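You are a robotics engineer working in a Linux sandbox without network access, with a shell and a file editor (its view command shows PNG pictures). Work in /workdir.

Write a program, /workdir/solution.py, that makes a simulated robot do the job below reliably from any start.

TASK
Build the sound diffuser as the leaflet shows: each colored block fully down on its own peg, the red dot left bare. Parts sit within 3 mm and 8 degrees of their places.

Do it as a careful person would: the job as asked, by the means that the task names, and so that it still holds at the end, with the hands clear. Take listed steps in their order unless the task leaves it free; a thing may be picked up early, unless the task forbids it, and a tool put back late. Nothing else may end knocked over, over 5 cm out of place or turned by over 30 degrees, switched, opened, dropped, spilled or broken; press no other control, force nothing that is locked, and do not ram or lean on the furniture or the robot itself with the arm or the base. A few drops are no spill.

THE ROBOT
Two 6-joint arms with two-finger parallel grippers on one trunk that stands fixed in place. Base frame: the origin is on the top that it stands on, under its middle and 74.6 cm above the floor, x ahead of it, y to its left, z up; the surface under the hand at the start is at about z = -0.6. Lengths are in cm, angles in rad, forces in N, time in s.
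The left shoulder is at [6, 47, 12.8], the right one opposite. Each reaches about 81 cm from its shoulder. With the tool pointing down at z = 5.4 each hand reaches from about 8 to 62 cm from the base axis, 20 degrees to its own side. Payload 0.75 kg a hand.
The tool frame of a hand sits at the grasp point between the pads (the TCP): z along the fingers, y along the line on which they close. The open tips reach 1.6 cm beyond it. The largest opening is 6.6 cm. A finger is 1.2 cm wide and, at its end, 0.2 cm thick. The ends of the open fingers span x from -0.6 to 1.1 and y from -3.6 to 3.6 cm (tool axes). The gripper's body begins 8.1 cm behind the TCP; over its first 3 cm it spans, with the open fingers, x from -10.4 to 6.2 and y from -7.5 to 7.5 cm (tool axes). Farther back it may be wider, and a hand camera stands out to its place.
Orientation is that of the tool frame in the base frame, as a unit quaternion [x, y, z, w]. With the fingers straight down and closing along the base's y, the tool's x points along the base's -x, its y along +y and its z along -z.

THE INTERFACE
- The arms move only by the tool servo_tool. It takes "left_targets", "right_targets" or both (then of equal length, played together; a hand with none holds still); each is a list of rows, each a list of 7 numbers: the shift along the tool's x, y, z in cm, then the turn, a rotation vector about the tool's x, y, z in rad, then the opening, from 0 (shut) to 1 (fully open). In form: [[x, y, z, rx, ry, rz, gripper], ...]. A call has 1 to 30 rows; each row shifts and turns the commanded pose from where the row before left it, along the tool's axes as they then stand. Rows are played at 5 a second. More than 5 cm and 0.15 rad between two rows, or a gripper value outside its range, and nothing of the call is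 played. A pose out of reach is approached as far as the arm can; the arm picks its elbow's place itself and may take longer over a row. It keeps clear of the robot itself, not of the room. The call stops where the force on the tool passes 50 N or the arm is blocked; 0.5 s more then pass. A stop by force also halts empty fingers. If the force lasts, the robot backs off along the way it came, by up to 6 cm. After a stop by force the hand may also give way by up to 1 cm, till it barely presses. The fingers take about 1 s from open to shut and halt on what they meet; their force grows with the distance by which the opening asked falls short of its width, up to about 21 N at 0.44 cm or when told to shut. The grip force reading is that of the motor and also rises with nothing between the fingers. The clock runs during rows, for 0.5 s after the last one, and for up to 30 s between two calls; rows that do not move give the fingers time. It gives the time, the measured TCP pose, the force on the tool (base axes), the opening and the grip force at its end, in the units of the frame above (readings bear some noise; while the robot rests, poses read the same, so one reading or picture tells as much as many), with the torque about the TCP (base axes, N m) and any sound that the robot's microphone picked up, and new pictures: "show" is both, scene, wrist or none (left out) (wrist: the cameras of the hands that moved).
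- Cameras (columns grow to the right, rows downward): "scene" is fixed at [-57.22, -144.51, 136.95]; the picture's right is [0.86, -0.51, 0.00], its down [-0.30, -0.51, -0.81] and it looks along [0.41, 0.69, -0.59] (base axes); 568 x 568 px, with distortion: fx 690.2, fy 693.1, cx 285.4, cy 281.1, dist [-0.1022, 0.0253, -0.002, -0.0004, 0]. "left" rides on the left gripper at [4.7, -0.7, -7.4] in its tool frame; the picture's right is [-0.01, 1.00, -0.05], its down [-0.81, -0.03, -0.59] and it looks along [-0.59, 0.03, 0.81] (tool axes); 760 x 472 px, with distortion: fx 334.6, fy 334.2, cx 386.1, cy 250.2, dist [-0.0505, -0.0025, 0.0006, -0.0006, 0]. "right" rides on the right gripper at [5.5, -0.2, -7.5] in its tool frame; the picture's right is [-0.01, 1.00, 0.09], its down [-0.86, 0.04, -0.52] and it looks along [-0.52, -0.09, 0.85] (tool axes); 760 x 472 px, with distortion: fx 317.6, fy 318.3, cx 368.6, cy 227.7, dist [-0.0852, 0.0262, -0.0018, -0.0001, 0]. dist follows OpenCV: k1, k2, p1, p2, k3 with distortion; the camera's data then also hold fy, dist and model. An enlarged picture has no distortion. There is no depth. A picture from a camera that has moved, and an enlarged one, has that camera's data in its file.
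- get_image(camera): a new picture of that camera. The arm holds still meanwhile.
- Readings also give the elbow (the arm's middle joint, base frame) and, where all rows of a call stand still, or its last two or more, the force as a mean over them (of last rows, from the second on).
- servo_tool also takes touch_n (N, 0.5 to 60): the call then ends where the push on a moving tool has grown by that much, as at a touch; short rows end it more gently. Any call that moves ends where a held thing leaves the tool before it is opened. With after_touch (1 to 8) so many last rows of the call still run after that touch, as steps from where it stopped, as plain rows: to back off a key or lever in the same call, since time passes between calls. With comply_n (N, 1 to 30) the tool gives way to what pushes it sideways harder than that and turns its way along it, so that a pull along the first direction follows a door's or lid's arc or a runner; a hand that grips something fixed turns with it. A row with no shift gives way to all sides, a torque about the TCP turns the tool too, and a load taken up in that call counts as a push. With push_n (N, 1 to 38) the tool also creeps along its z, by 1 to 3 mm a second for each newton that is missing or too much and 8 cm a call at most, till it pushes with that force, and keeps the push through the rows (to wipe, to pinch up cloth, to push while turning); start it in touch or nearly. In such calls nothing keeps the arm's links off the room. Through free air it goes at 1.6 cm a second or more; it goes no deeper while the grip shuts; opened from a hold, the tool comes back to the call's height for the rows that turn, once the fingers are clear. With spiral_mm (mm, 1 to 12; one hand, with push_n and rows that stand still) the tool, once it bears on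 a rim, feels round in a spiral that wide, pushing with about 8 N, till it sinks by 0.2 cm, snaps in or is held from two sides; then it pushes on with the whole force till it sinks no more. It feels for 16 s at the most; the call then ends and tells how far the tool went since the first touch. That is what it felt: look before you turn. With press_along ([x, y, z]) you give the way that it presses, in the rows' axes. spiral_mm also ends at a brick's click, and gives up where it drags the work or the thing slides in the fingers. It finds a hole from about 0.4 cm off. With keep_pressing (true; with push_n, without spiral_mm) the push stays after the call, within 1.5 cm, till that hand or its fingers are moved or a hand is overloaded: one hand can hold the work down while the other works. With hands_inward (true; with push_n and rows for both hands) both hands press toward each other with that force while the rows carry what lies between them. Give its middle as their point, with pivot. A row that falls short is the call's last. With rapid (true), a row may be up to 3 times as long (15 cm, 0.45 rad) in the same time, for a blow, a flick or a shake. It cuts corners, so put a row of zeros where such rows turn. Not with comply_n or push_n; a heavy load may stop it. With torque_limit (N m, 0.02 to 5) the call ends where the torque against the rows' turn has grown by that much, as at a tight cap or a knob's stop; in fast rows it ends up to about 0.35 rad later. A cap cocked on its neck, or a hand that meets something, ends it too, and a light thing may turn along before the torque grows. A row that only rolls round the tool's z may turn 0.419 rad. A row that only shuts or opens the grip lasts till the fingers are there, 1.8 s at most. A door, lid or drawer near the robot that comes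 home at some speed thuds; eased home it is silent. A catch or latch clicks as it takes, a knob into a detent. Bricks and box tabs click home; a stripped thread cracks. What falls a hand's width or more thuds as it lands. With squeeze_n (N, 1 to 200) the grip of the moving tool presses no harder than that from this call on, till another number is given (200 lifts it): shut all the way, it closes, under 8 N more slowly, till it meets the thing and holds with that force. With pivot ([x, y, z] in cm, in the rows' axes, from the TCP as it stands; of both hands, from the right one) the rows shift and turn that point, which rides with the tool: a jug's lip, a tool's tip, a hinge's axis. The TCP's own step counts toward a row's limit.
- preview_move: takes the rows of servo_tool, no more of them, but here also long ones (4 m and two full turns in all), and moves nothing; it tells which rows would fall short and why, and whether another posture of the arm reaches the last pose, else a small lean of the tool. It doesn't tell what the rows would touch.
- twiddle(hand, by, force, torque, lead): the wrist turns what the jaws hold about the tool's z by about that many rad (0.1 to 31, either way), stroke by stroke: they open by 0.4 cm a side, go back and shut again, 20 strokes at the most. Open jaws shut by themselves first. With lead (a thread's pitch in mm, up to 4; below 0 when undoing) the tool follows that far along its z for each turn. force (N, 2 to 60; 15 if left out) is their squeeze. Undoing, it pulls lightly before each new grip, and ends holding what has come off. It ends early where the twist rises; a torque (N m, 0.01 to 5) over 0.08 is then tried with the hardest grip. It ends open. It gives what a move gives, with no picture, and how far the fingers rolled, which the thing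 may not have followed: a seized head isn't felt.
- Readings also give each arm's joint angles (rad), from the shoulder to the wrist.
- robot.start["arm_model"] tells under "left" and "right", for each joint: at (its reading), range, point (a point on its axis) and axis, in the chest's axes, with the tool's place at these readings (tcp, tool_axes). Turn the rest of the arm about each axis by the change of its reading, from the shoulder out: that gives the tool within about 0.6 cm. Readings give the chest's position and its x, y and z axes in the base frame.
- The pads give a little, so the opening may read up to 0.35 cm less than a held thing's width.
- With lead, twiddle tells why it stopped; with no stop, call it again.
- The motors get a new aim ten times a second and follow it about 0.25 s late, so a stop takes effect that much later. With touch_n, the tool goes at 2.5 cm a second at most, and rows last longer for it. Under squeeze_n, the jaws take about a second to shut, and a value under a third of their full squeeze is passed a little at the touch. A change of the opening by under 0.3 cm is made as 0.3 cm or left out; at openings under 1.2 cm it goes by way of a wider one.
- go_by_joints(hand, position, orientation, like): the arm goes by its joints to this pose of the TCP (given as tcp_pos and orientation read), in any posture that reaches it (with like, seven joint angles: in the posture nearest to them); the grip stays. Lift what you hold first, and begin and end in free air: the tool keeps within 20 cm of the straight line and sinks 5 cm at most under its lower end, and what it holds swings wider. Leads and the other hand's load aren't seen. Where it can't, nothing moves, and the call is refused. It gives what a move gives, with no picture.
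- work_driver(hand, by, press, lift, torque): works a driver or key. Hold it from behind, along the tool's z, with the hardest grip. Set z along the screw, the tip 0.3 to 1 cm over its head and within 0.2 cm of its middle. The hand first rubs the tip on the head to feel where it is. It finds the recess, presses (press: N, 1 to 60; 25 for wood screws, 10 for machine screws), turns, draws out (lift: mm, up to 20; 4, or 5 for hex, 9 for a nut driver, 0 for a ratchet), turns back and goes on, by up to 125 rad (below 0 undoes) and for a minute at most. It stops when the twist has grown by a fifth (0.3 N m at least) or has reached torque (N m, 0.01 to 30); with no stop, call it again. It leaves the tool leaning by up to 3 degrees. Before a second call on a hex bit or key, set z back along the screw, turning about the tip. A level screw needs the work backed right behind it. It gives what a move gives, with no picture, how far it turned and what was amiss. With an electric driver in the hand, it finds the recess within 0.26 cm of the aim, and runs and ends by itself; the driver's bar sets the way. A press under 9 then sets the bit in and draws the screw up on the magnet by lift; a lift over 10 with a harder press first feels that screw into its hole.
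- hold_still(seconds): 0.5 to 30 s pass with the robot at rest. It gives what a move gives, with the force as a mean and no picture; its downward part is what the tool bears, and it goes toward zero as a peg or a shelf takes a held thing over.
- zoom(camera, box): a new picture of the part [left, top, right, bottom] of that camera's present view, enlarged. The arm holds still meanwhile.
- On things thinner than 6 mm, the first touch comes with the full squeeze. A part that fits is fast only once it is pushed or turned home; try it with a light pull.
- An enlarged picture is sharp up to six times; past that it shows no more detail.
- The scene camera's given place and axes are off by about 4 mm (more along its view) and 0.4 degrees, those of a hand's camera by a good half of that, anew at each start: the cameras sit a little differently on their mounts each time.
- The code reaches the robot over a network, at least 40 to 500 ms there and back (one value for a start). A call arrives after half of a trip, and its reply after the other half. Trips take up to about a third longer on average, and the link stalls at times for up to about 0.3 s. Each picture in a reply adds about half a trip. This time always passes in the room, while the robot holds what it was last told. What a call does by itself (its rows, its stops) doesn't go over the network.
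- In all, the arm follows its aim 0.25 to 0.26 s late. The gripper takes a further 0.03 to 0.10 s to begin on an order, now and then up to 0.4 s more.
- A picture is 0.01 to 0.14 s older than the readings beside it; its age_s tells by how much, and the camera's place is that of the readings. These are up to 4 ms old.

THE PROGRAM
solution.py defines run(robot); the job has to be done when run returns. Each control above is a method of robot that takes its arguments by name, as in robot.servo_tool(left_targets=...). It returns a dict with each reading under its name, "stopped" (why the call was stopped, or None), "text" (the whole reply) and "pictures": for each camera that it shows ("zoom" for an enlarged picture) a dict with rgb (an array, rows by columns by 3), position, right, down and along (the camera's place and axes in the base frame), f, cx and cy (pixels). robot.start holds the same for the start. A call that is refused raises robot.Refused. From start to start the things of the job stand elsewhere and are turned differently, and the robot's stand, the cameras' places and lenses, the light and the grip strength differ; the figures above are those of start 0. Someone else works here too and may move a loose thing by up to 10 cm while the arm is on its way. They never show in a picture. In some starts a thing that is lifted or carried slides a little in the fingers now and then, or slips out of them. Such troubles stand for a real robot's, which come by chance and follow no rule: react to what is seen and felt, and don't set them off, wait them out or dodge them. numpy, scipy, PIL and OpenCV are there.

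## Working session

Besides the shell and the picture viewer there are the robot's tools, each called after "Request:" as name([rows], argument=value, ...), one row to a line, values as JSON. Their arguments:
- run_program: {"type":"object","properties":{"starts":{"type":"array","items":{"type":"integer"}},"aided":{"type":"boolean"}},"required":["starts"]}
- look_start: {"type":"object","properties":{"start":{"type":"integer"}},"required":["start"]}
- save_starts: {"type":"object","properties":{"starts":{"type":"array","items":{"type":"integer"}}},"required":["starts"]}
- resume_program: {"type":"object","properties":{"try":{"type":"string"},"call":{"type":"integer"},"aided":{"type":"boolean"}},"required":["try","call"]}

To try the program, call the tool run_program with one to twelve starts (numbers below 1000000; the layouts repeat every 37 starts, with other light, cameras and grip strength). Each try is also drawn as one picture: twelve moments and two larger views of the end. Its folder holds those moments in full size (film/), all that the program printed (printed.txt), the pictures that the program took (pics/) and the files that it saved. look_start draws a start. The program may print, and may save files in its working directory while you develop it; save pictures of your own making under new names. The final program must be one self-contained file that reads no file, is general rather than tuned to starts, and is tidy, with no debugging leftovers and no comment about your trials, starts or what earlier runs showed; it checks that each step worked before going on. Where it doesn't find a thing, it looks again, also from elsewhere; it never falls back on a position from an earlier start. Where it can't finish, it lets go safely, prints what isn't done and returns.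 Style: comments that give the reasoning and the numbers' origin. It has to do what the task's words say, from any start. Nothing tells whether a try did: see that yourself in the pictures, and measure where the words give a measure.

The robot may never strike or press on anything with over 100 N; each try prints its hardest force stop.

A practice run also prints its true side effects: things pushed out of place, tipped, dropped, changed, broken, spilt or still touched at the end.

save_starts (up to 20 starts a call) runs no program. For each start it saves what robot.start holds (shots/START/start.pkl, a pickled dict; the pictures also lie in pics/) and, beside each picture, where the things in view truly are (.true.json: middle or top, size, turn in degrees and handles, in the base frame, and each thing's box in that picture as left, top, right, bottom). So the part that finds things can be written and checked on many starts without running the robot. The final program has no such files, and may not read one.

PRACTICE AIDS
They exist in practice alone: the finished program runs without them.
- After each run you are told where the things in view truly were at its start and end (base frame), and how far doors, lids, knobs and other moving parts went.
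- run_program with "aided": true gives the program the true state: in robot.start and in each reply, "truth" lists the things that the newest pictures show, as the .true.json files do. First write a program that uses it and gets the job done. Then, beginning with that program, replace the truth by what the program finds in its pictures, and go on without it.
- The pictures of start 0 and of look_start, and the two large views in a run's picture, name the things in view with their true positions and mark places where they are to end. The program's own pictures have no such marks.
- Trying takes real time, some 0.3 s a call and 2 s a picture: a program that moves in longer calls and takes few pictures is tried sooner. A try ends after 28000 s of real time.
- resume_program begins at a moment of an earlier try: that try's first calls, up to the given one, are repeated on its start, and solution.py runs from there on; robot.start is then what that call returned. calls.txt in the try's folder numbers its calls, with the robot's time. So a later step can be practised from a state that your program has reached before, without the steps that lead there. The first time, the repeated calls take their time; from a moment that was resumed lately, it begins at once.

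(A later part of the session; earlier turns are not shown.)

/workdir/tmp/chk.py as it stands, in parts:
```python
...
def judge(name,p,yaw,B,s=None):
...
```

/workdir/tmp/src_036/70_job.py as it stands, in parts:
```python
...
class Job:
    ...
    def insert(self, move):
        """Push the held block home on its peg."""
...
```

Request:
run_program(starts=[2066,2067,2068,2069,2070,2071,2099,2073,2075,2077,2079,2081])

```text
start 2066: the program ran to its end; ended at 977 s after 582 calls; force stops 0; side effects: none; picture: runs/036_start2066/film.png
truly, at the start (base frame, cm): diffuser panel middle [41.0, 6.4, 1.6], turned -87.0 degrees; cream block middle [16.7, 22.0, 1.7], turned 60.0 degrees; cream block middle [19.8, -19.9, 1.7], turned -151.0 degrees; cream block middle [24.6, -6.1, 1.7], turned -54.0 degrees; cream block middle [11.6, 28.0, 1.7], turned 138.0 degrees; orange block middle [31.4, 21.9, 2.9], turned -55.0 degrees; orange block middle [50.5, -23.2, 2.9], turned -85.0 degrees; orange block middle [31.0, -11.5, 2.9], turned -95.0 degrees; orange block middle [33.0, -17.6, 2.9], turned 75.0 degrees; teal block middle [37.0, 25.4, 4.1], turned -89.0 degrees; teal block middle [27.9, 35.4, 4.1], turned 91.0 degrees; teal block middle [43.9, -16.5, 4.1], turned 179.0 degrees; teal block middle [39.5, 32.2, 4.1], turned 24.0 degrees; brown block middle [50.4, 24.4, 5.3], turned -31.0 degrees; brown block middle [58.7, -19.8, 5.3], turned 50.0 degrees; brown block middle [44.8, -9.4, 5.3], turned -118.0 degrees
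truly, at the end (base frame, cm): diffuser panel middle [40.9, 6.5, 1.6], turned -87.0 degrees; cream block middle [43.1, 4.5, 3.7], turned -87.0 degrees; cream block middle [39.2, 0.2, 3.7], turned 93.0 degrees; cream block middle [34.4, 12.4, 3.7], turned -87.0 degrees; cream block middle [47.0, 8.9, 3.7], turned -87.0 degrees; orange block middle [38.8, 8.4, 4.9], turned -177.0 degrees; orange block middle [34.8, 4.1, 4.9], turned 93.0 degrees; orange block middle [42.7, 12.8, 4.9], turned -87.0 degrees; orange block middle [47.4, 0.6, 4.9], turned -88.0 degrees; teal block middle [34.6, 8.2, 6.1], turned 3.0 degrees; teal block middle [46.7, 13.0, 6.1], turned -87.0 degrees; teal block middle [43.3, 0.4, 6.1], turned -87.0 degrees; teal block middle [39.0, 4.4, 6.1], turned -177.0 degrees; brown block middle [42.9, 8.7, 7.3], turned 94.0 degrees; brown block middle [38.6, 12.5, 7.3], turned -177.0 degrees; brown block middle [47.2, 4.7, 7.3], turned -88.0 degrees
The diffuser is built.

start 2067: the program ran to its end; ended at 1027 s after 565 calls; force stops 0; side effects: none; picture: runs/036_start2067/film.png
truly, at the start (base frame, cm): diffuser panel middle [38.3, 12.0, 1.3], turned -111.0 degrees; cream block middle [15.3, 11.9, 1.4], turned -48.0 degrees; cream block middle [15.2, -7.6, 1.4], turned -11.0 degrees; cream block middle [12.2, 5.0, 1.4], turned -85.0 degrees; cream block middle [32.9, 49.7, 1.4], turned -79.0 degrees; orange block middle [30.1, -17.9, 2.7], turned 159.0 degrees; orange block middle [36.8, -9.4, 2.7], turned -93.0 degrees; orange block middle [30.1, -4.4, 2.7], turned -102.0 degrees; orange block middle [27.9, 39.8, 2.7], turned 6.0 degrees; teal block middle [37.5, 33.3, 4.0], turned -93.0 degrees; teal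 block middle [25.8, -9.2, 4.0], turned 57.0 degrees; teal block middle [31.0, 33.3, 4.0], turned 86.0 degrees; teal block middle [44.4, 35.8, 4.0], turned 50.0 degrees; brown block middle [37.2, 42.9, 5.3], turned -107.0 degrees; brown block middle [42.9, -17.6, 5.3], turned -77.0 degrees; brown block middle [44.6, -6.3, 5.3], turned -101.0 degrees
truly, at the end (base frame, cm): diffuser panel middle [38.3, 12.0, 1.3], turned -111.0 degrees; cream block middle [33.8, 6.7, 3.6], turned 159.0 degrees; cream block middle [34.5, 20.6, 3.6], turned -112.0 degrees; cream block middle [45.2, 11.7, 3.6], turned 69.0 degrees; orange block middle [31.3, 12.4, 4.9], turned -21.0 degrees; orange block middle [42.0, 3.4, 4.9], turned -22.0 degrees; orange block middle [42.7, 17.4, 4.9], turned -21.0 degrees; orange block middle [37.0, 14.9, 4.9], turned 159.0 degrees; teal block middle [37.9, 5.1, 6.2], turned 69.0 degrees; teal block middle [46.8, 15.8, 6.2], turned 69.0 degrees; teal block middle [32.9, 16.5, 6.2], turned 159.0 degrees; teal block middle [35.4, 10.8, 6.2], turned 69.0 degrees; brown block middle [43.5, 7.6, 7.5], turned 69.0 degrees; brown block middle [41.1, 13.2, 7.5], turned 159.0 degrees; brown block middle [38.7, 19.0, 7.4], turned 159.0 degrees; small tube middle [30.2, -32.9, 4.1], turned -93.0 degrees
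The diffuser is built.

start 2068: the program ran to its end; ended at 1096 s after 700 calls; force stops 0; side effects: none; picture: runs/036_start2068/film.png
truly, at the start (base frame, cm): diffuser panel middle [31.8, 18.3, 1.7], turned -116.0 degrees; cream block middle [9.3, 31.3, 1.8], turned 138.0 degrees; cream block middle [7.2, 7.3, 1.8], turned 6.0 degrees; cream block middle [23.3, -0.9, 1.8], turned 103.0 degrees; cream block middle [26.7, 39.6, 1.8], turned 118.0 degrees; orange block middle [37.7, 42.1, 3.1], turned -80.0 degrees; orange block middle [47.3, 41.2, 3.1], turned -71.0 degrees; orange block middle [54.6, 46.4, 3.1], turned 128.0 degrees; orange block middle [33.6, 48.5, 3.1], turned 12.0 degrees; teal block middle [41.1, 2.9, 4.4], turned 144.0 degrees; teal block middle [48.1, -3.9, 4.4], turned 122.0 degrees; teal block middle [49.0, 11.1, 4.4], turned -110.0 degrees; teal block middle [32.4, -0.6, 4.4], turned -103.0 degrees; brown block middle [52.3, 29.4, 5.7], turned -123.0 degrees; brown block middle [39.0, -9.7, 5.7], turned -107.0 degrees; brown block middle [28.6, -6.8, 5.7], turned -95.0 degrees
truly, at the end (base frame, cm): diffuser panel middle [31.8, 18.3, 1.7], turned -116.0 degrees; cream block middle [28.8, 27.3, 4.0], turned -117.0 degrees; cream block middle [32.8, 15.2, 4.0], turned -116.0 degrees; cream block middle [26.8, 13.2, 4.0], turned -117.0 degrees; cream block middle [38.8, 17.3, 4.0], turned 154.0 degrees; orange block middle [24.8, 19.3, 5.3], turned 154.0 degrees; orange block middle [36.8, 23.3, 5.3], turned -117.0 degrees; orange block middle [30.8, 21.3, 5.3], turned 64.0 degrees; orange block middle [34.8, 9.3, 5.3], turned -116.0 degrees; teal block middle [30.8, 11.3, 6.6], turned -27.0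 degrees; teal block middle [26.7, 23.3, 6.6], turned -116.0 degrees; teal block middle [28.8, 17.3, 6.6], turned 153.0 degrees; teal block middle [40.8, 21.3, 6.6], turned -26.0 degrees; brown block middle [34.8, 19.4, 8.0], turned 154.0 degrees; brown block middle [36.8, 13.2, 7.9], turned -116.0 degrees; brown block middle [32.8, 25.3, 7.9], turned -28.0 degrees
Looking again: the cream block is not where it was
The diffuser is built.

start 2069: the program ran to its end; ended at 957 s after 581 calls; force stops 0; side effects: none; picture: runs/036_start2069/film.png
truly, at the start (base frame, cm): diffuser panel middle [30.8, 12.5, 1.0], turned -94.0 degrees; cream block middle [15.9, 13.5, 1.1], turned -91.0 degrees; cream block middle [28.7, -21.4, 1.1], turned -51.0 degrees; cream block middle [14.8, -8.5, 1.1], turned -25.0 degrees; cream block middle [14.3, 30.3, 1.1], turned 96.0 degrees; orange block middle [27.7, 29.7, 2.3], turned 53.0 degrees; orange block middle [46.5, 3.9, 2.3], turned 81.0 degrees; orange block middle [23.4, -9.7, 2.3], turned -100.0 degrees; orange block middle [31.2, 36.9, 2.3], turned 151.0 degrees; teal block middle [37.4, -3.4, 3.5], turned -103.0 degrees; teal block middle [46.9, -7.8, 3.5], turned -54.0 degrees; teal block middle [40.0, -21.2, 3.5], turned -117.0 degrees; teal block middle [41.3, 32.8, 3.5], turned -94.0 degrees; brown block middle [44.6, -13.6, 4.6], turned -143.0 degrees; brown block middle [47.0, 26.0, 4.6], turned -128.0 degrees; brown block middle [47.4, 15.4, 4.6], turned -46.0 degrees
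truly, at the end (base frame, cm): diffuser panel middle [30.8, 12.5, 1.0], turned -94.0 degrees; cream block middle [32.6, 10.4, 3.1], turned -4.0 degrees; cream block middle [28.4, 6.6, 3.1], turned -4.0 degrees; cream block middle [36.9, 14.2, 3.1], turned -93.0 degrees; cream block middle [25.2, 18.9, 3.1], turned 87.0 degrees; orange block middle [28.9, 14.7, 4.2], turned -4.0 degrees; orange block middle [24.6, 10.9, 4.3], turned 86.0 degrees; orange block middle [33.2, 18.4, 4.2], turned 86.0 degrees; orange block middle [36.4, 6.1, 4.3], turned 87.0 degrees; teal block middle [37.1, 18.2, 5.4], turned -94.0 degrees; teal block middle [32.4, 6.4, 5.4], turned -94.0 degrees; teal block middle [28.7, 10.6, 5.4], turned 86.0 degrees; teal block middle [24.9, 14.9, 5.4], turned -93.0 degrees; brown block middle [32.9, 14.4, 6.6], turned 176.0 degrees; brown block middle [29.2, 18.7, 6.6], turned -93.0 degrees; brown block middle [36.6, 10.2, 6.6], turned -4.0 degrees
The diffuser is built.

start 2070: the program ran to its end; ended at 895 s after 564 calls; force stops 0; side effects: none; picture: runs/036_start2070/film.png
truly, at the start (base frame, cm): diffuser panel middle [37.2, 12.4, 1.0], turned -93.0 degrees; cream block middle [19.6, 14.8, 1.1], turned -127.0 degrees; cream block middle [20.8, -7.8, 1.1], turned -12.0 degrees; cream block middle [17.3, 3.3, 1.1], turned 77.0 degrees; cream block middle [23.0, 24.7, 1.1], turned 84.0 degrees; orange block middle [34.2, 26.5, 2.3], turned 94.0 degrees; orange block middle [32.0, -18.0, 2.3], turned -97.0 degrees; orange block middle [34.5, -6.1, 2.3], turned 132.0 degrees; orange block middle [51.2, -13.5, 2.3], turned -56.0 degrees; teal block middle [40.5, 28.2, 3.4], turned -131.0 degrees; teal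 block middle [42.7, -2.1, 3.4], turned -98.0 degrees; teal block middle [32.4, 40.4, 3.4], turned -55.0 degrees; teal block middle [49.1, -4.4, 3.4], turned 136.0 degrees; brown block middle [47.9, 26.6, 4.6], turned -22.0 degrees; brown block middle [39.3, -16.7, 4.6], turned 73.0 degrees; brown block middle [42.3, 35.4, 4.6], turned -21.0 degrees
truly, at the end (base frame, cm): diffuser panel middle [36.9, 12.6, 1.0], turned -93.0 degrees; cream block middle [38.8, 10.5, 3.1], turned 177.0 degrees; cream block middle [34.6, 6.6, 3.1], turned 178.0 degrees; cream block middle [31.1, 18.9, 3.1], turned 87.0 degrees; cream block middle [43.1, 14.3, 3.1], turned -3.0 degrees; orange block middle [35.0, 14.7, 4.3], turned -3.0 degrees; orange block middle [42.7, 6.2, 4.2], turned -93.0 degrees; orange block middle [39.2, 18.6, 4.2], turned 87.0 degrees; orange block middle [30.7, 10.8, 4.2], turned 87.0 degrees; teal block middle [30.9, 14.9, 5.4], turned -92.0 degrees; teal block middle [38.7, 6.4, 5.4], turned -92.0 degrees; teal block middle [43.2, 18.4, 5.4], turned 87.0 degrees; teal block middle [34.8, 10.7, 5.4], turned -2.0 degrees; brown block middle [39.0, 14.5, 6.6], turned -93.0 degrees; brown block middle [35.1, 18.6, 6.6], turned 178.0 degrees; brown block middle [42.9, 10.2, 6.6], turned 178.0 degrees
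The diffuser is built.

start 2071: the program ran to its end; ended at 1235 s after 722 calls; force stops 0; side effects: none; picture: runs/036_start2071/film.png
truly, at the start (base frame, cm): diffuser panel middle [38.9, 9.6, 1.3], turned -91.0 degrees; cream block middle [17.9, 12.7, 1.4], turned -39.0 degrees; cream block middle [22.6, -11.9, 1.4], turned 152.0 degrees; cream block middle [32.9, -6.4, 1.4], turned 141.0 degrees; cream block middle [25.3, 33.4, 1.4], turned -48.0 degrees; orange block middle [31.5, 24.0, 2.6], turned -163.0 degrees; orange block middle [44.8, -18.6, 2.6], turned -57.0 degrees; orange block middle [49.0, -5.8, 2.6], turned -83.0 degrees; orange block middle [47.6, 28.0, 2.6], turned 95.0 degrees; teal block middle [38.1, 23.8, 3.8], turned -89.0 degrees; teal block middle [39.9, 33.2, 3.8], turned -80.0 degrees; teal block middle [48.2, -11.9, 3.8], turned 103.0 degrees; teal block middle [40.0, -3.7, 3.8], turned 179.0 degrees; brown block middle [38.2, -11.5, 5.0], turned 60.0 degrees; brown block middle [31.2, 35.8, 5.0], turned 150.0 degrees; brown block middle [59.4, -18.7, 5.0], turned 93.0 degrees
truly, at the end (base frame, cm): diffuser panel middle [38.9, 9.5, 1.3], turned -91.0 degrees; cream block middle [40.9, 7.4, 3.4], turned 179.0 degrees; cream block middle [36.7, 3.3, 3.4], turned -1.0 degrees; cream block middle [45.1, 11.5, 3.4], turned 179.0 degrees; cream block middle [32.7, 15.8, 3.4], turned -1.0 degrees; orange block middle [36.8, 11.6, 4.6], turned 89.0 degrees; orange block middle [32.6, 7.4, 4.6], turned 89.0 degrees; orange block middle [41.0, 15.7, 4.6], turned 89.0 degrees; orange block middle [44.9, 3.2, 4.7], turned 89.0 degrees; teal block middle [32.6, 11.6, 5.8], turned -90.0 degrees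; teal block middle [45.1, 15.6, 5.9], turned 179.0 degrees; teal block middle [36.7, 7.4, 5.8], turned -1.0 degrees; teal block middle [40.7, 3.2, 5.9], turned -91.0 degrees; brown block middle [45.0, 7.3, 7.0], turned 89.0 degrees; brown block middle [36.8, 15.7, 7.0], turned 89.0 degrees; brown block middle [41.0, 11.5, 7.0], turned -91.0 degrees
Looking again: the orange block is not where it was
Looking again: stopped in row 6 (right hand): the held thing left the tool; the commanded pose is now the measured one
Looking again: stopped in row 5 (right hand): the held thing left the tool; the commanded pose is now the measured one
The diffuser is built.

start 2099: the program ran to its end; ended at 1077 s after 723 calls; force stops 0; side effects: none; picture: runs/036_start2099/film.png
truly, at the start (base frame, cm): diffuser panel middle [36.9, 16.7, 1.1], turned -105.0 degrees; cream block middle [11.4, 32.0, 1.2], turned 104.0 degrees; cream block middle [13.0, 3.0, 1.2], turned -71.0 degrees; cream block middle [19.6, 12.7, 1.2], turned -71.0 degrees; cream block middle [22.9, 37.7, 1.2], turned 16.0 degrees; orange block middle [33.6, 44.7, 2.4], turned 151.0 degrees; orange block middle [32.1, -3.7, 2.4], turned -52.0 degrees; orange block middle [46.9, 31.8, 2.4], turned -71.0 degrees; orange block middle [35.5, -14.7, 2.4], turned 48.0 degrees; teal block middle [39.1, 37.7, 3.6], turned -67.0 degrees; teal block middle [51.4, -14.4, 3.6], turned -133.0 degrees; teal block middle [44.3, -7.7, 3.6], turned -105.0 degrees; teal block middle [36.0, 2.1, 3.6], turned 173.0 degrees; brown block middle [21.8, 27.5, 4.8], turned -92.0 degrees; brown block middle [53.6, 42.0, 4.8], turned 164.0 degrees; brown block middle [45.4, 0.2, 4.8], turned -72.0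 degrees
truly, at the end (base frame, cm): diffuser panel middle [36.9, 16.7, 1.1], turned -105.0 degrees; cream block middle [43.4, 17.1, 3.2], turned 165.0 degrees; cream block middle [32.4, 24.3, 3.2], turned 166.0 degrees; cream block middle [33.3, 11.2, 3.2], turned -104.0 degrees; cream block middle [38.4, 14.2, 3.2], turned 165.0 degrees; orange block middle [40.4, 22.2, 4.5], turned 75.0 degrees; orange block middle [35.4, 19.2, 4.5], turned -15.0 degrees; orange block middle [41.3, 9.1, 4.5], turned -15.0 degrees; orange block middle [30.4, 16.2, 4.4], turned 165.0 degrees; teal block middle [31.4, 20.3, 5.7], turned -104.0 degrees; teal block middle [37.4, 10.1, 5.7], turned -104.0 degrees; teal block middle [44.5, 21.2, 5.6], turned -105.0 degrees; teal block middle [34.4, 15.2, 5.7], turned 166.0 degrees; brown block middle [39.4, 18.1, 6.9], turned -105.0 degrees; brown block middle [42.4, 13.1, 6.9], turned -104.0 degrees; brown block middle [36.5, 23.2, 6.9], turned 166.0 degrees
The diffuser is built.

start 2073: the program ran to its end; ended at 1153 s after 698 calls; force stops 0; side effects: none; picture: runs/036_start2073/film.png
truly, at the start (base frame, cm): diffuser panel middle [34.0, 9.9, 0.8], turned 172.0 degrees; cream block middle [27.5, 24.4, 0.9], turned -154.0 degrees; cream block middle [15.5, -13.3, 0.9], turned 145.0 degrees; cream block middle [27.9, -13.3, 0.9], turned -48.0 degrees; cream block middle [29.0, 42.6, 0.9], turned 118.0 degrees; orange block middle [40.5, -5.1, 2.0], turned 1.0 degrees; orange block middle [33.6, -17.4, 2.0], turned 54.0 degrees; orange block middle [31.9, -7.8, 2.0], turned -85.0 degrees; orange block middle [19.2, 14.4, 2.0], turned -7.0 degrees; teal block middle [50.7, 3.1, 3.2],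 turned -18.0 degrees; teal block middle [49.3, 26.1, 3.2], turned -52.0 degrees; teal block middle [53.6, 39.4, 3.2], turned -87.0 degrees; teal block middle [42.6, 32.7, 3.2], turned -7.0 degrees; brown block middle [48.3, -7.1, 4.4], turned 121.0 degrees; brown block middle [54.7, -21.1, 4.4], turned -62.0 degrees; brown block middle [39.0, 23.7, 4.4], turned -91.0 degrees
truly, at the end (base frame, cm): diffuser panel middle [33.9, 9.9, 0.8], turned 172.0 degrees; cream block middle [40.8, 15.0, 2.8], turned -8.0 degrees; cream block middle [31.7, 8.1, 2.8], turned -98.0 degrees; cream block middle [35.1, 3.6, 2.8], turned -7.0 degrees; cream block middle [28.2, 12.7, 2.8], turned -98.0 degrees; orange block middle [39.7, 7.0, 4.0], turned 82.0 degrees; orange block middle [27.1, 4.7, 4.0], turned 82.0 degrees; orange block middle [36.2, 11.6, 4.0], turned 82.0 degrees; orange block middle [32.8, 16.1, 4.0], turned 172.0 degrees; teal block middle [39.1, 3.1, 5.2], turned -97.0 degrees; teal block middle [36.8, 15.6, 5.2], turned -98.0 degrees; teal block middle [32.2, 12.2, 5.2], turned -8.0 degrees; teal block middle [27.7, 8.7, 5.2], turned -98.0 degrees; brown block middle [40.2, 11.0, 6.3], turned -8.0 degrees; brown block middle [31.1, 4.2, 6.3], turned 172.0 degrees; brown block middle [35.6, 7.6, 6.4], turned 82.0 degrees
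The diffuser is built.

start 2075: the program ran to its end; ended at 1191 s after 633 calls; force stops 0; side effects: none; picture: runs/036_start2075/film.png
truly, at the start (base frame, cm): diffuser panel middle [36.0, 6.2, 1.0], turned -87.0 degrees; cream block middle [11.2, 14.4, 1.1], turned 49.0 degrees; cream block middle [13.9, -25.8, 1.1], turned 64.0 degrees; cream block middle [14.4, 6.8, 1.1], turned 4.0 degrees; cream block middle [18.4, 32.3, 1.1], turned -36.0 degrees; orange block middle [35.5, -9.1, 2.4], turned -101.0 degrees; orange block middle [16.3, -8.9, 2.4], turned 36.0 degrees; orange block middle [34.6, -15.7, 2.4], turned -121.0 degrees; orange block middle [27.9, 24.1, 2.4], turned 128.0 degrees; teal block middle [42.0, -22.6, 3.7], turned -99.0 degrees; teal block middle [25.1, -13.2, 3.7], turned -55.0 degrees; teal block middle [21.2, 17.8, 3.7], turned -89.0 degrees; teal block middle [41.5, 31.5, 3.7], turned -64.0 degrees; brown block middle [42.6, 22.9, 5.0], turned -91.0 degrees; brown block middle [35.7, 22.4, 5.0], turned 69.0 degrees; brown block middle [43.4, -8.5, 5.0], turned -13.0 degrees
truly, at the end (base frame, cm): diffuser panel middle [35.9, 6.0, 1.0], turned -88.0 degrees; cream block middle [28.8, 12.7, 3.3], turned -88.0 degrees; cream block middle [38.3, 3.8, 3.3], turned 92.0 degrees; cream block middle [33.8, -0.9, 3.3], turned -178.0 degrees; cream block middle [42.7, 8.6, 3.3], turned 2.0 degrees; orange block middle [43.0, -0.6, 4.6], turned -87.0 degrees; orange block middle [37.9, 13.0, 4.6], turned -178.0 degrees; orange block middle [29.1, 3.5, 4.6], turned 92.0 degrees; orange block middle [33.5, 8.3, 4.6], turned 2.0 degrees; teal block middle [38.4, -0.7, 6.0], turned -87.0 degrees; teal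 block middle [33.7, 3.6, 6.0], turned 92.0 degrees; teal block middle [42.5, 13.1, 6.0], turned -178.0 degrees; teal block middle [29.0, 8.1, 6.0], turned -88.0 degrees; brown block middle [38.1, 8.5, 7.3], turned -178.0 degrees; brown block middle [33.4, 12.8, 7.3], turned 2.0 degrees; brown block middle [42.8, 3.9, 7.3], turned 92.0 degrees
Looking again: the cream block is not where it was
The diffuser is built.

start 2077: the program ran to its end; ended at 1345 s after 828 calls; force stops 0; side effects: none; picture: runs/036_start2077/film.png
truly, at the start (base frame, cm): diffuser panel middle [19.2, 7.7, 1.0], turned -151.0 degrees; cream block middle [9.1, 25.9, 1.1], turned -99.0 degrees; cream block middle [29.7, -9.9, 1.1], turned 23.0 degrees; cream block middle [19.5, -11.0, 1.1], turned 138.0 degrees; cream block middle [19.4, 26.4, 1.1], turned 142.0 degrees; orange block middle [31.3, 30.4, 2.3], turned 18.0 degrees; orange block middle [42.5, 15.5, 2.3], turned -31.0 degrees; orange block middle [39.4, -1.8, 2.3], turned -97.0 degrees; orange block middle [33.1, 20.3, 2.3], turned -110.0 degrees; teal block middle [41.3, -11.6, 3.5], turned 97.0 degrees; teal block middle [39.1, -21.7, 3.5], turned 26.0 degrees; teal block middle [46.5, -0.7, 3.5], turned 167.0 degrees; teal block middle [34.8, 43.0, 3.5], turned -10.0 degrees; brown block middle [39.1, 22.9, 4.8], turned 16.0 degrees; brown block middle [44.6, 9.0, 4.8], turned -74.0 degrees; brown block middle [49.7, -15.4, 4.8], turned 169.0 degrees
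truly, at the end (base frame, cm): diffuser panel middle [19.2, 7.6, 1.0], turned -151.0 degrees; cream block middle [21.6, 16.3, 3.2], turned -150.0 degrees; cream block middle [24.2, 3.0, 3.2], turned -61.0 degrees; cream block middle [12.5, 6.3, 3.2], turned -151.0 degrees; orange block middle [14.2, 12.1, 4.4], turned 30.0 degrees; orange block middle [25.8, 8.9, 4.4], turned -60.0 degrees; orange block middle [20.0, 10.5, 4.4], turned -150.0 degrees; teal block middle [16.3, 8.3, 5.7], turned -151.0 degrees; teal block middle [28.0, 5.1, 5.7], turned -151.0 degrees; teal block middle [14.6, 2.5, 5.7], turned 30.0 degrees; teal block middle [17.9, 14.2, 5.8], turned -151.0 degrees; brown block middle [22.1, 6.7, 6.9], turned -151.0 degrees; brown block middle [23.7, 12.6, 6.9], turned 119.0 degrees; brown block middle [20.5, 1.0, 6.9], turned 29.0 degrees; small tube middle [36.6, -36.0, 3.4], turned -88.0 degrees; fuse cap middle [27.1, -42.8, 0.5], turned -35.0 degrees
Looking again: stopped in row 6 (right hand): the held thing left the tool; the commanded pose is now the measured one
The diffuser is built.

start 2079: the program ran to its end; ended at 1461 s after 923 calls; force stops 1, the hardest at 52 N; side effects: none; picture: runs/036_start2079/film.png
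truly, at the start (base frame, cm): diffuser panel middle [38.3, 9.5, 1.5], turned -93.0 degrees; cream block middle [17.3, 25.3, 1.6], turned 156.0 degrees; cream block middle [15.9, -15.0, 1.6], turned 51.0 degrees; cream block middle [19.6, 1.7, 1.6], turned -29.0 degrees; cream block middle [31.4, 40.8, 1.6], turned 45.0 degrees; orange block middle [32.7, -8.8, 3.0], turned -86.0 degrees; orange block middle [33.2, -15.4, 3.0], turned -97.0 degrees; orange block middle [26.2, 29.3, 3.0], turned -105.0 degrees; orange block middle [40.5, 34.0, 3.0], turned -85.0 degrees; teal block middle [42.9, 24.8, 4.3], turned -149.0 degrees; teal block middle [50.2, 28.5, 4.3], turned -172.0 degrees; teal block middle [40.9, -7.9, 4.3], turned -91.0 degrees; teal block middle [35.5, 25.4, 4.3], turned -16.0 degrees; brown block middle [39.8, -17.4, 5.7], turned 95.0 degrees; brown block middle [48.5, -18.6, 5.7], turned 145.0 degrees; brown block middle [48.0, -5.8, 5.7], turned 101.0 degrees
truly, at the end (base frame, cm): diffuser panel middle [38.3, 9.5, 1.5], turned -93.0 degrees; cream block middle [31.8, 16.8, 3.9], turned 177.0 degrees; cream block middle [35.5, 2.7, 3.9], turned 176.0 degrees; cream block middle [40.4, 7.0, 3.9], turned -94.0 degrees; cream block middle [45.3, 11.4, 3.9], turned 176.0 degrees; orange block middle [44.7, 2.2, 5.2], turned -4.0 degrees; orange block middle [31.2, 7.6, 5.2], turned -3.0 degrees; orange block middle [41.0, 16.2, 5.2], turned -3.0 degrees; orange block middle [36.1, 11.9, 5.2], turned -94.0 degrees; teal block middle [35.8, 7.3, 6.6], turned 87.0 degrees; teal block middle [31.5, 12.2, 6.6], turned 176.0 degrees; teal block middle [40.1, 2.4, 6.6], turned -3.0 degrees; teal block middle [45.6, 15.9, 6.6], turned 177.0 degrees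; brown block middle [45.0, 6.7, 7.9], turned 177.0 degrees; brown block middle [40.7, 11.6, 7.9], turned -93.0 degrees; brown block middle [36.4, 16.4, 7.9], turned -3.0 degrees
Looking again: stopped in row 6 (right hand): the held thing left the tool; the commanded pose is now the measured one
The diffuser is built.

start 2081: the program ran to its end; ended at 1180 s after 754 calls; force stops 0; side effects: none; picture: runs/036_start2081/film.png
truly, at the start (base frame, cm): diffuser panel middle [18.8, 6.2, 0.8], turned 95.0 degrees; cream block middle [1.9, 14.3, 0.9], turned 98.0 degrees; cream block middle [24.7, -22.5, 0.9], turned 5.0 degrees; cream block middle [23.8, -8.8, 0.9], turned 132.0 degrees; cream block middle [6.1, 26.0, 0.9], turned -126.0 degrees; orange block middle [14.8, 25.7, 2.3], turned 151.0 degrees; orange block middle [17.7, -23.8, 2.3], turned -176.0 degrees; orange block middle [27.8, 26.6, 2.3], turned -80.0 degrees; orange block middle [23.8, 33.2, 2.3], turned -40.0 degrees; teal block middle [31.0, -8.3, 3.6], turned -70.0 degrees; teal block middle [43.3, -17.8, 3.6], turned 129.0 degrees; teal block middle [50.5, -20.2, 3.6], turned -32.0 degrees; teal block middle [32.2, 32.7, 3.6], turned -10.0 degrees; brown block middle [31.4, -15.2, 5.0], turned 76.0 degrees; brown block middle [40.2, 23.3, 5.0], turned -66.0 degrees; brown block middle [39.4, -9.1, 5.0], turned -76.0 degrees
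truly, at the end (base frame, cm): diffuser panel middle [18.8, 6.1, 0.8], turned 95.0 degrees; cream block middle [20.5, 13.2, 3.2], turned -175.0 degrees; cream block middle [16.3, 8.2, 3.2], turned 95.0 degrees; cream block middle [26.2, -0.2, 3.2], turned -175.0 degrees; cream block middle [12.0, 3.2, 3.2], turned 5.0 degrees; orange block middle [11.3, 12.5, 4.5], turned -175.0 degrees; orange block middle [17.0, -1.0, 4.5], turned -85.0 degrees; orange block middle [21.3, 4.0, 4.5], turned 95.0 degrees; orange block middle [25.5, 9.0, 4.5], turned 95.0 degrees; teal block middle [25.9, 4.3, 5.9], turned 95.0 degrees; teal block middle [20.9, 8.5, 5.9], turned 96.0 degrees; teal block middle [12.4, -1.4, 5.9], turned -175.0 degrees; teal block middle [15.9, 12.8, 5.9], turned -86.0 degrees; brown block middle [16.7, 3.6, 7.2], turned 4.0 degrees; brown block middle [11.6, 7.9, 7.2], turned 5.0 degrees; brown block middle [21.6, -0.6, 7.2], turned 5.0 degrees
The diffuser is built.
```

```bash
cd /workdir && cat > tmp/paste2.py <<'P'
"""stdin lines: name|px py pz yaw|creams|oranges|teals|browns"""
import sys,numpy as np
sys.path.insert(0,'/workdir/tmp');from chk import judge
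for l in sys.stdin:
    if '|' not in l: continue
    n,p,*g=l.split('|');p=np.array(p.split(),float)
    judge(n,p[:3],p[3],[(k,x[:3],int(abs((x[3]-p[3]+45)%90-45))) for k,b in zip(('cream','orange','teal','brown'),g) for x in np.array(b.replace(';',' ').split(),float).reshape(-1,4)])
P
python3 tmp/paste2.py <<'E'
2066|40.9 6.5 1.6 -87|43.1 4.5 3.7 -87;39.2 0.2 3.7 93;34.4 12.4 3.7 -87;47.0 8.9 3.7 -87|38.8 8.4 4.9 -177;34.8 4.1 4.9 93;42.7 12.8 4.9 -87;47.4 0.6 4.9 -88|34.6 8.2 6.1 3;46.7 13.0 6.1 -87;43.3 0.4 6.1 -87;39.0 4.4 6.1 -177|42.9 8.7 7.3 94;38.6 12.5 7.3 -177;47.2 4.7 7.3 -88
2067|38.3 12.0 1.3 -111|33.8 6.7 3.6 159;34.5 20.6 3.6 -112;45.2 11.7 3.6 69|31.3 12.4 4.9 -21;42.0 3.4 4.9 -22;42.7 17.4 4.9 -21;37.0 14.9 4.9 159|37.9 5.1 6.2 69;46.8 15.8 6.2 69;32.9 16.5 6.2 159;35.4 10.8 6.2 69|43.5 7.6 7.5 69;41.1 13.2 7.5 159;38.7 19.0 7.4 159
2068|31.8 18.3 1.7 -116|28.8 27.3 4 -117;32.8 15.2 4 -116;26.8 13.2 4 -117;38.8 17.3 4 154|24.8 19.3 5.3 154;36.8 23.3 5.3 -117;30.8 21.3 5.3 64;34.8 9.3 5.3 -116|30.8 11.3 6.6 -27;26.7 23.3 6.6 -116;28.8 17.3 6.6 153;40.8 21.3 6.6 -26|34.8 19.4 8 154;36.8 13.2 7.9 -116;32.8 25.3 7.9 -28
2069|30.8 12.5 1 -94|32.6 10.4 3.1 -4;28.4 6.6 3.1 -4;36.9 14.2 3.1 -93;25.2 18.9 3.1 87|28.9 14.7 4.2 -4;24.6 10.9 4.3 86;33.2 18.4 4.2 86;36.4 6.1 4.3 87|37.1 18.2 5.4 -94;32.4 6.4 5.4 -94;28.7 10.6 5.4 86;24.9 14.9 5.4 -93|32.9 14.4 6.6 176;29.2 18.7 6.6 -93;36.6 10.2 6.6 -4
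2070|36.9 12.6 1 -93|38.8 10.5 3.1 177;34.6 6.6 3.1 178;31.1 18.9 3.1 87;43.1 14.3 3.1 -3|35.0 14.7 4.3 -3;42.7 6.2 4.2 -93;39.2 18.6 4.2 87;30.7 10.8 4.2 87|30.9 14.9 5.4 -92;38.7 6.4 5.4 -92;43.2 18.4 5.4 87;34.8 10.7 5.4 -2|39.0 14.5 6.6 -93;35.1 18.6 6.6 178;42.9 10.2 6.6 178
2071|38.9 9.5 1.3 -91|40.9 7.4 3.4 179;36.7 3.3 3.4 -1;45.1 11.5 3.4 179;32.7 15.8 3.4 -1|36.8 11.6 4.6 89;32.6 7.4 4.6 89;41.0 15.7 4.6 89;44.9 3.2 4.7 89|32.6 11.6 5.8 -90;45.1 15.6 5.9 179;36.7 7.4 5.8 -1;40.7 3.2 5.9 -91|45.0 7.3 7 89;36.8 15.7 7 89;41.0 11.5 7 -91
2099|36.9 16.7 1.1 -105|43.4 17.1 3.2 165;32.4 24.3 3.2 166;33.3 11.2 3.2 -104;38.4 14.2 3.2 165|40.4 22.2 4.5 75;35.4 19.2 4.5 -15;41.3 9.1 4.5 -15;30.4 16.2 4.4 165|31.4 20.3 5.7 -104;37.4 10.1 5.7 -104;44.5 21.2 5.6 -105;34.4 15.2 5.7 166|39.4 18.1 6.9 -105;42.4 13.1 6.9 -104;36.5 23.2 6.9 166
2073|33.9 9.9 0.8 172|40.8 15.0 2.8 -8;31.7 8.1 2.8 -98;35.1 3.6 2.8 -7;28.2 12.7 2.8 -98|39.7 7.0 4 82;27.1 4.7 4 82;36.2 11.6 4 82;32.8 16.1 4 172|39.1 3.1 5.2 -97;36.8 15.6 5.2 -98;32.2 12.2 5.2 -8;27.7 8.7 5.2 -98|40.2 11.0 6.3 -8;31.1 4.2 6.3 172;35.6 7.6 6.4 82
2075|35.9 6.0 1 -88|28.8 12.7 3.3 -88;38.3 3.8 3.3 92;33.8 -0.9 3.3 -178;42.7 8.6 3.3 2|43.0 -0.6 4.6 -87;37.9 13.0 4.6 -178;29.1 3.5 4.6 92;33.5 8.3 4.6 2|38.4 -0.7 6 -87;33.7 3.6 6 92;42.5 13.1 6 -178;29.0 8.1 6 -88|38.1 8.5 7.3 -178;33.4 12.8 7.3 2;42.8 3.9 7.3 92
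2077|19.2 7.6 1 -151|21.6 16.3 3.2 -150;24.2 3.0 3.2 -61;12.5 6.3 3.2 -151|14.2 12.1 4.4 30;25.8 8.9 4.4 -60;20.0 10.5 4.4 -150|16.3 8.3 5.7 -151;28.0 5.1 5.7 -151;14.6 2.5 5.7 30;17.9 14.2 5.8 -151|22.1 6.7 6.9 -151;23.7 12.6 6.9 119;20.5 1.0 6.9 29
2079|38.3 9.5 1.5 -93|31.8 16.8 3.9 177;35.5 2.7 3.9 176;40.4 7.0 3.9 -94;45.3 11.4 3.9 176|44.7 2.2 5.2 -4;31.2 7.6 5.2 -3;41.0 16.2 5.2 -3;36.1 11.9 5.2 -94|35.8 7.3 6.6 87;31.5 12.2 6.6 176;40.1 2.4 6.6 -3;45.6 15.9 6.6 177|45.0 6.7 7.9 177;40.7 11.6 7.9 -93;36.4 16.4 7.9 -3
2081|18.8 6.1 0.8 95|20.5 13.2 3.2 -175;16.3 8.2 3.2 95;26.2 -0.2 3.2 -175;12.0 3.2 3.2 5|11.3 12.5 4.5 -175;17.0 -1.0 4.5 -85;21.3 4.0 4.5 95;25.5 9.0 4.5 95|25.9 4.3 5.9 95;20.9 8.5 5.9 96;12.4 -1.4 5.9 -175;15.9 12.8 5.9 -86|16.7 3.6 7.2 4;11.6 7.9 7.2 5;21.6 -0.6 7.2 5
E
cat tmp/last.py; grep -n -i -E "stopp|force" runs/036_start2079/calls.txt | head -5 | cut -c1-250; python3 tmp/last.py 036_start2067 036_start2077 2>&1 | tail -2
```

```text
2066 15 CBOTTOBCOTCB.CTO OK worst 0.11 brown[0 1] maxz -0.01 tilt [1, 1, 1] top3 [0.09 0.09 0.11]
2067 14 CBOTTOBCOT.B.CTO CHECK worst 0.21 brown[2 3] maxz 0.07 tilt [0, 1, 1] top3 [0.12 0.13 0.21]
2068 15 CBOTTOBCOTCB.CTO OK worst 0.13 brown[1 2] maxz 0.10 tilt [1, 1, 2] top3 [0.1  0.11 0.13]
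2069 15 CBOTTOBCOTCB.CTO OK worst 0.14 brown[2 3] maxz 0.07 tilt [1, 1, 1] top3 [0.1  0.12 0.14]
2070 15 CBOTTOBCOTCB.CTO OK worst 0.17 brown[0 1] maxz 0.05 tilt [1, 1, 1] top3 [0.08 0.1  0.17]
2071 15 CBOTTOBCOTCB.CTO OK worst 0.23 teal[3 2] maxz 0.08 tilt [0, 0, 1] top3 [0.12 0.16 0.23]
2099 15 CBOTTOBCOTCB.CTO OK worst 0.11 brown[1 2] maxz 0.07 tilt [1, 1, 1] top3 [0.1  0.11 0.11]
2073 15 CBOTTOBCOTCB.CTO OK worst 0.13 cream[2 2] maxz 0.03 tilt [0, 1, 1] top3 [0.11 0.13 0.13]
2075 15 CBOTTOBCOTCB.CTO OK worst 0.14 brown[1 2] maxz 0.01 tilt [0, 1, 1] top3 [0.11 0.12 0.14]
2077 13 CBOTTOBCOT.B.CT. CHECK worst 0.14 teal[1 0] maxz 0.14 tilt [1, 1, 1] top3 [0.12 0.13 0.14]
2079 15 CBOTTOBCOTCB.CTO OK worst 0.14 brown[0 1] maxz 0.06 tilt [1, 1, 1] top3 [0.11 0.13 0.14]
2081 15 CBOTTOBCOTCB.CTO OK worst 0.12 cream[0 0] maxz 0.03 tilt [1, 1, 1] top3 [0.1  0.1  0.12]
import sys,glob,cv2,numpy as np
rows=[]
for r in sys.argv[1:]:
    fs=sorted(glob.glob(f'/workdir/runs/{r}/pics/*.png'),key=lambda f:int(f.split('/')[-1].split('_')[0]))[-3:]
    rows.append(np.hstack([cv2.resize(cv2.imread(f)[0:330,200:560],None,fx=1.4,fy=1.4) for f in fs]))
cv2.imwrite('/workdir/tmp/a.png',np.vstack(rows))
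```

View /workdir/tmp/a.png

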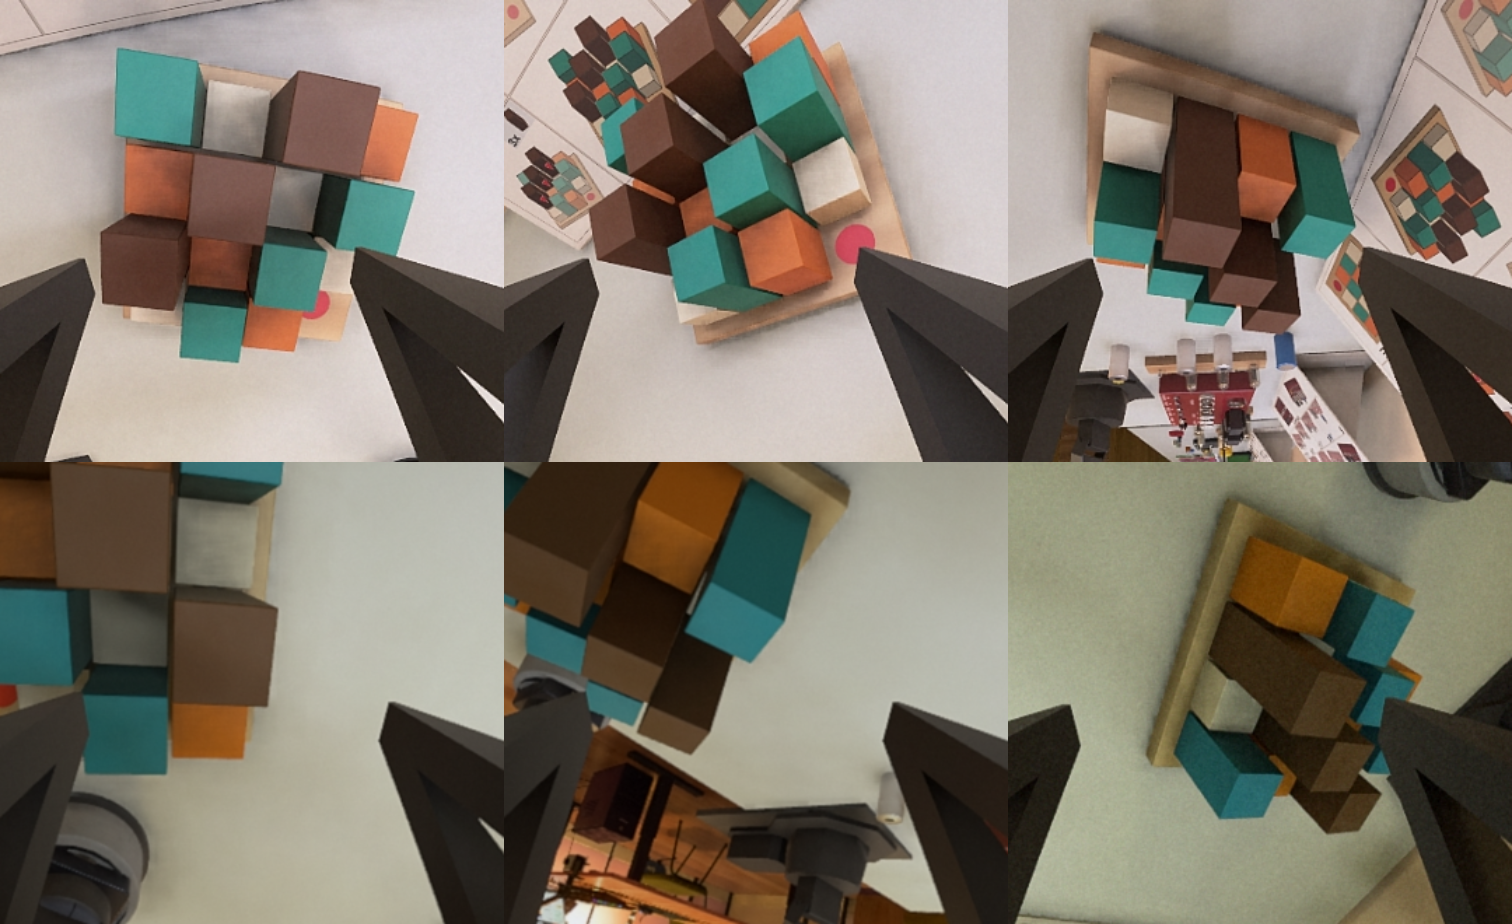

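```bash
cd /workdir && head -3 runs/036_start2079/calls.txt | cut -c1-200; ls runs/036_start2079/film
```

```text
1 1.4 s servo_tool
2 4.9 s servo_tool
3 6.5 s servo_tool
00_0s.png
01_40s.png
02_85s.png
03_183s.png
04_261s.png
05_359s.png
06_500s.png
07_690s.png
08_898s.png
09_1104s.png
10_1292s.png
11_1461s.png
```

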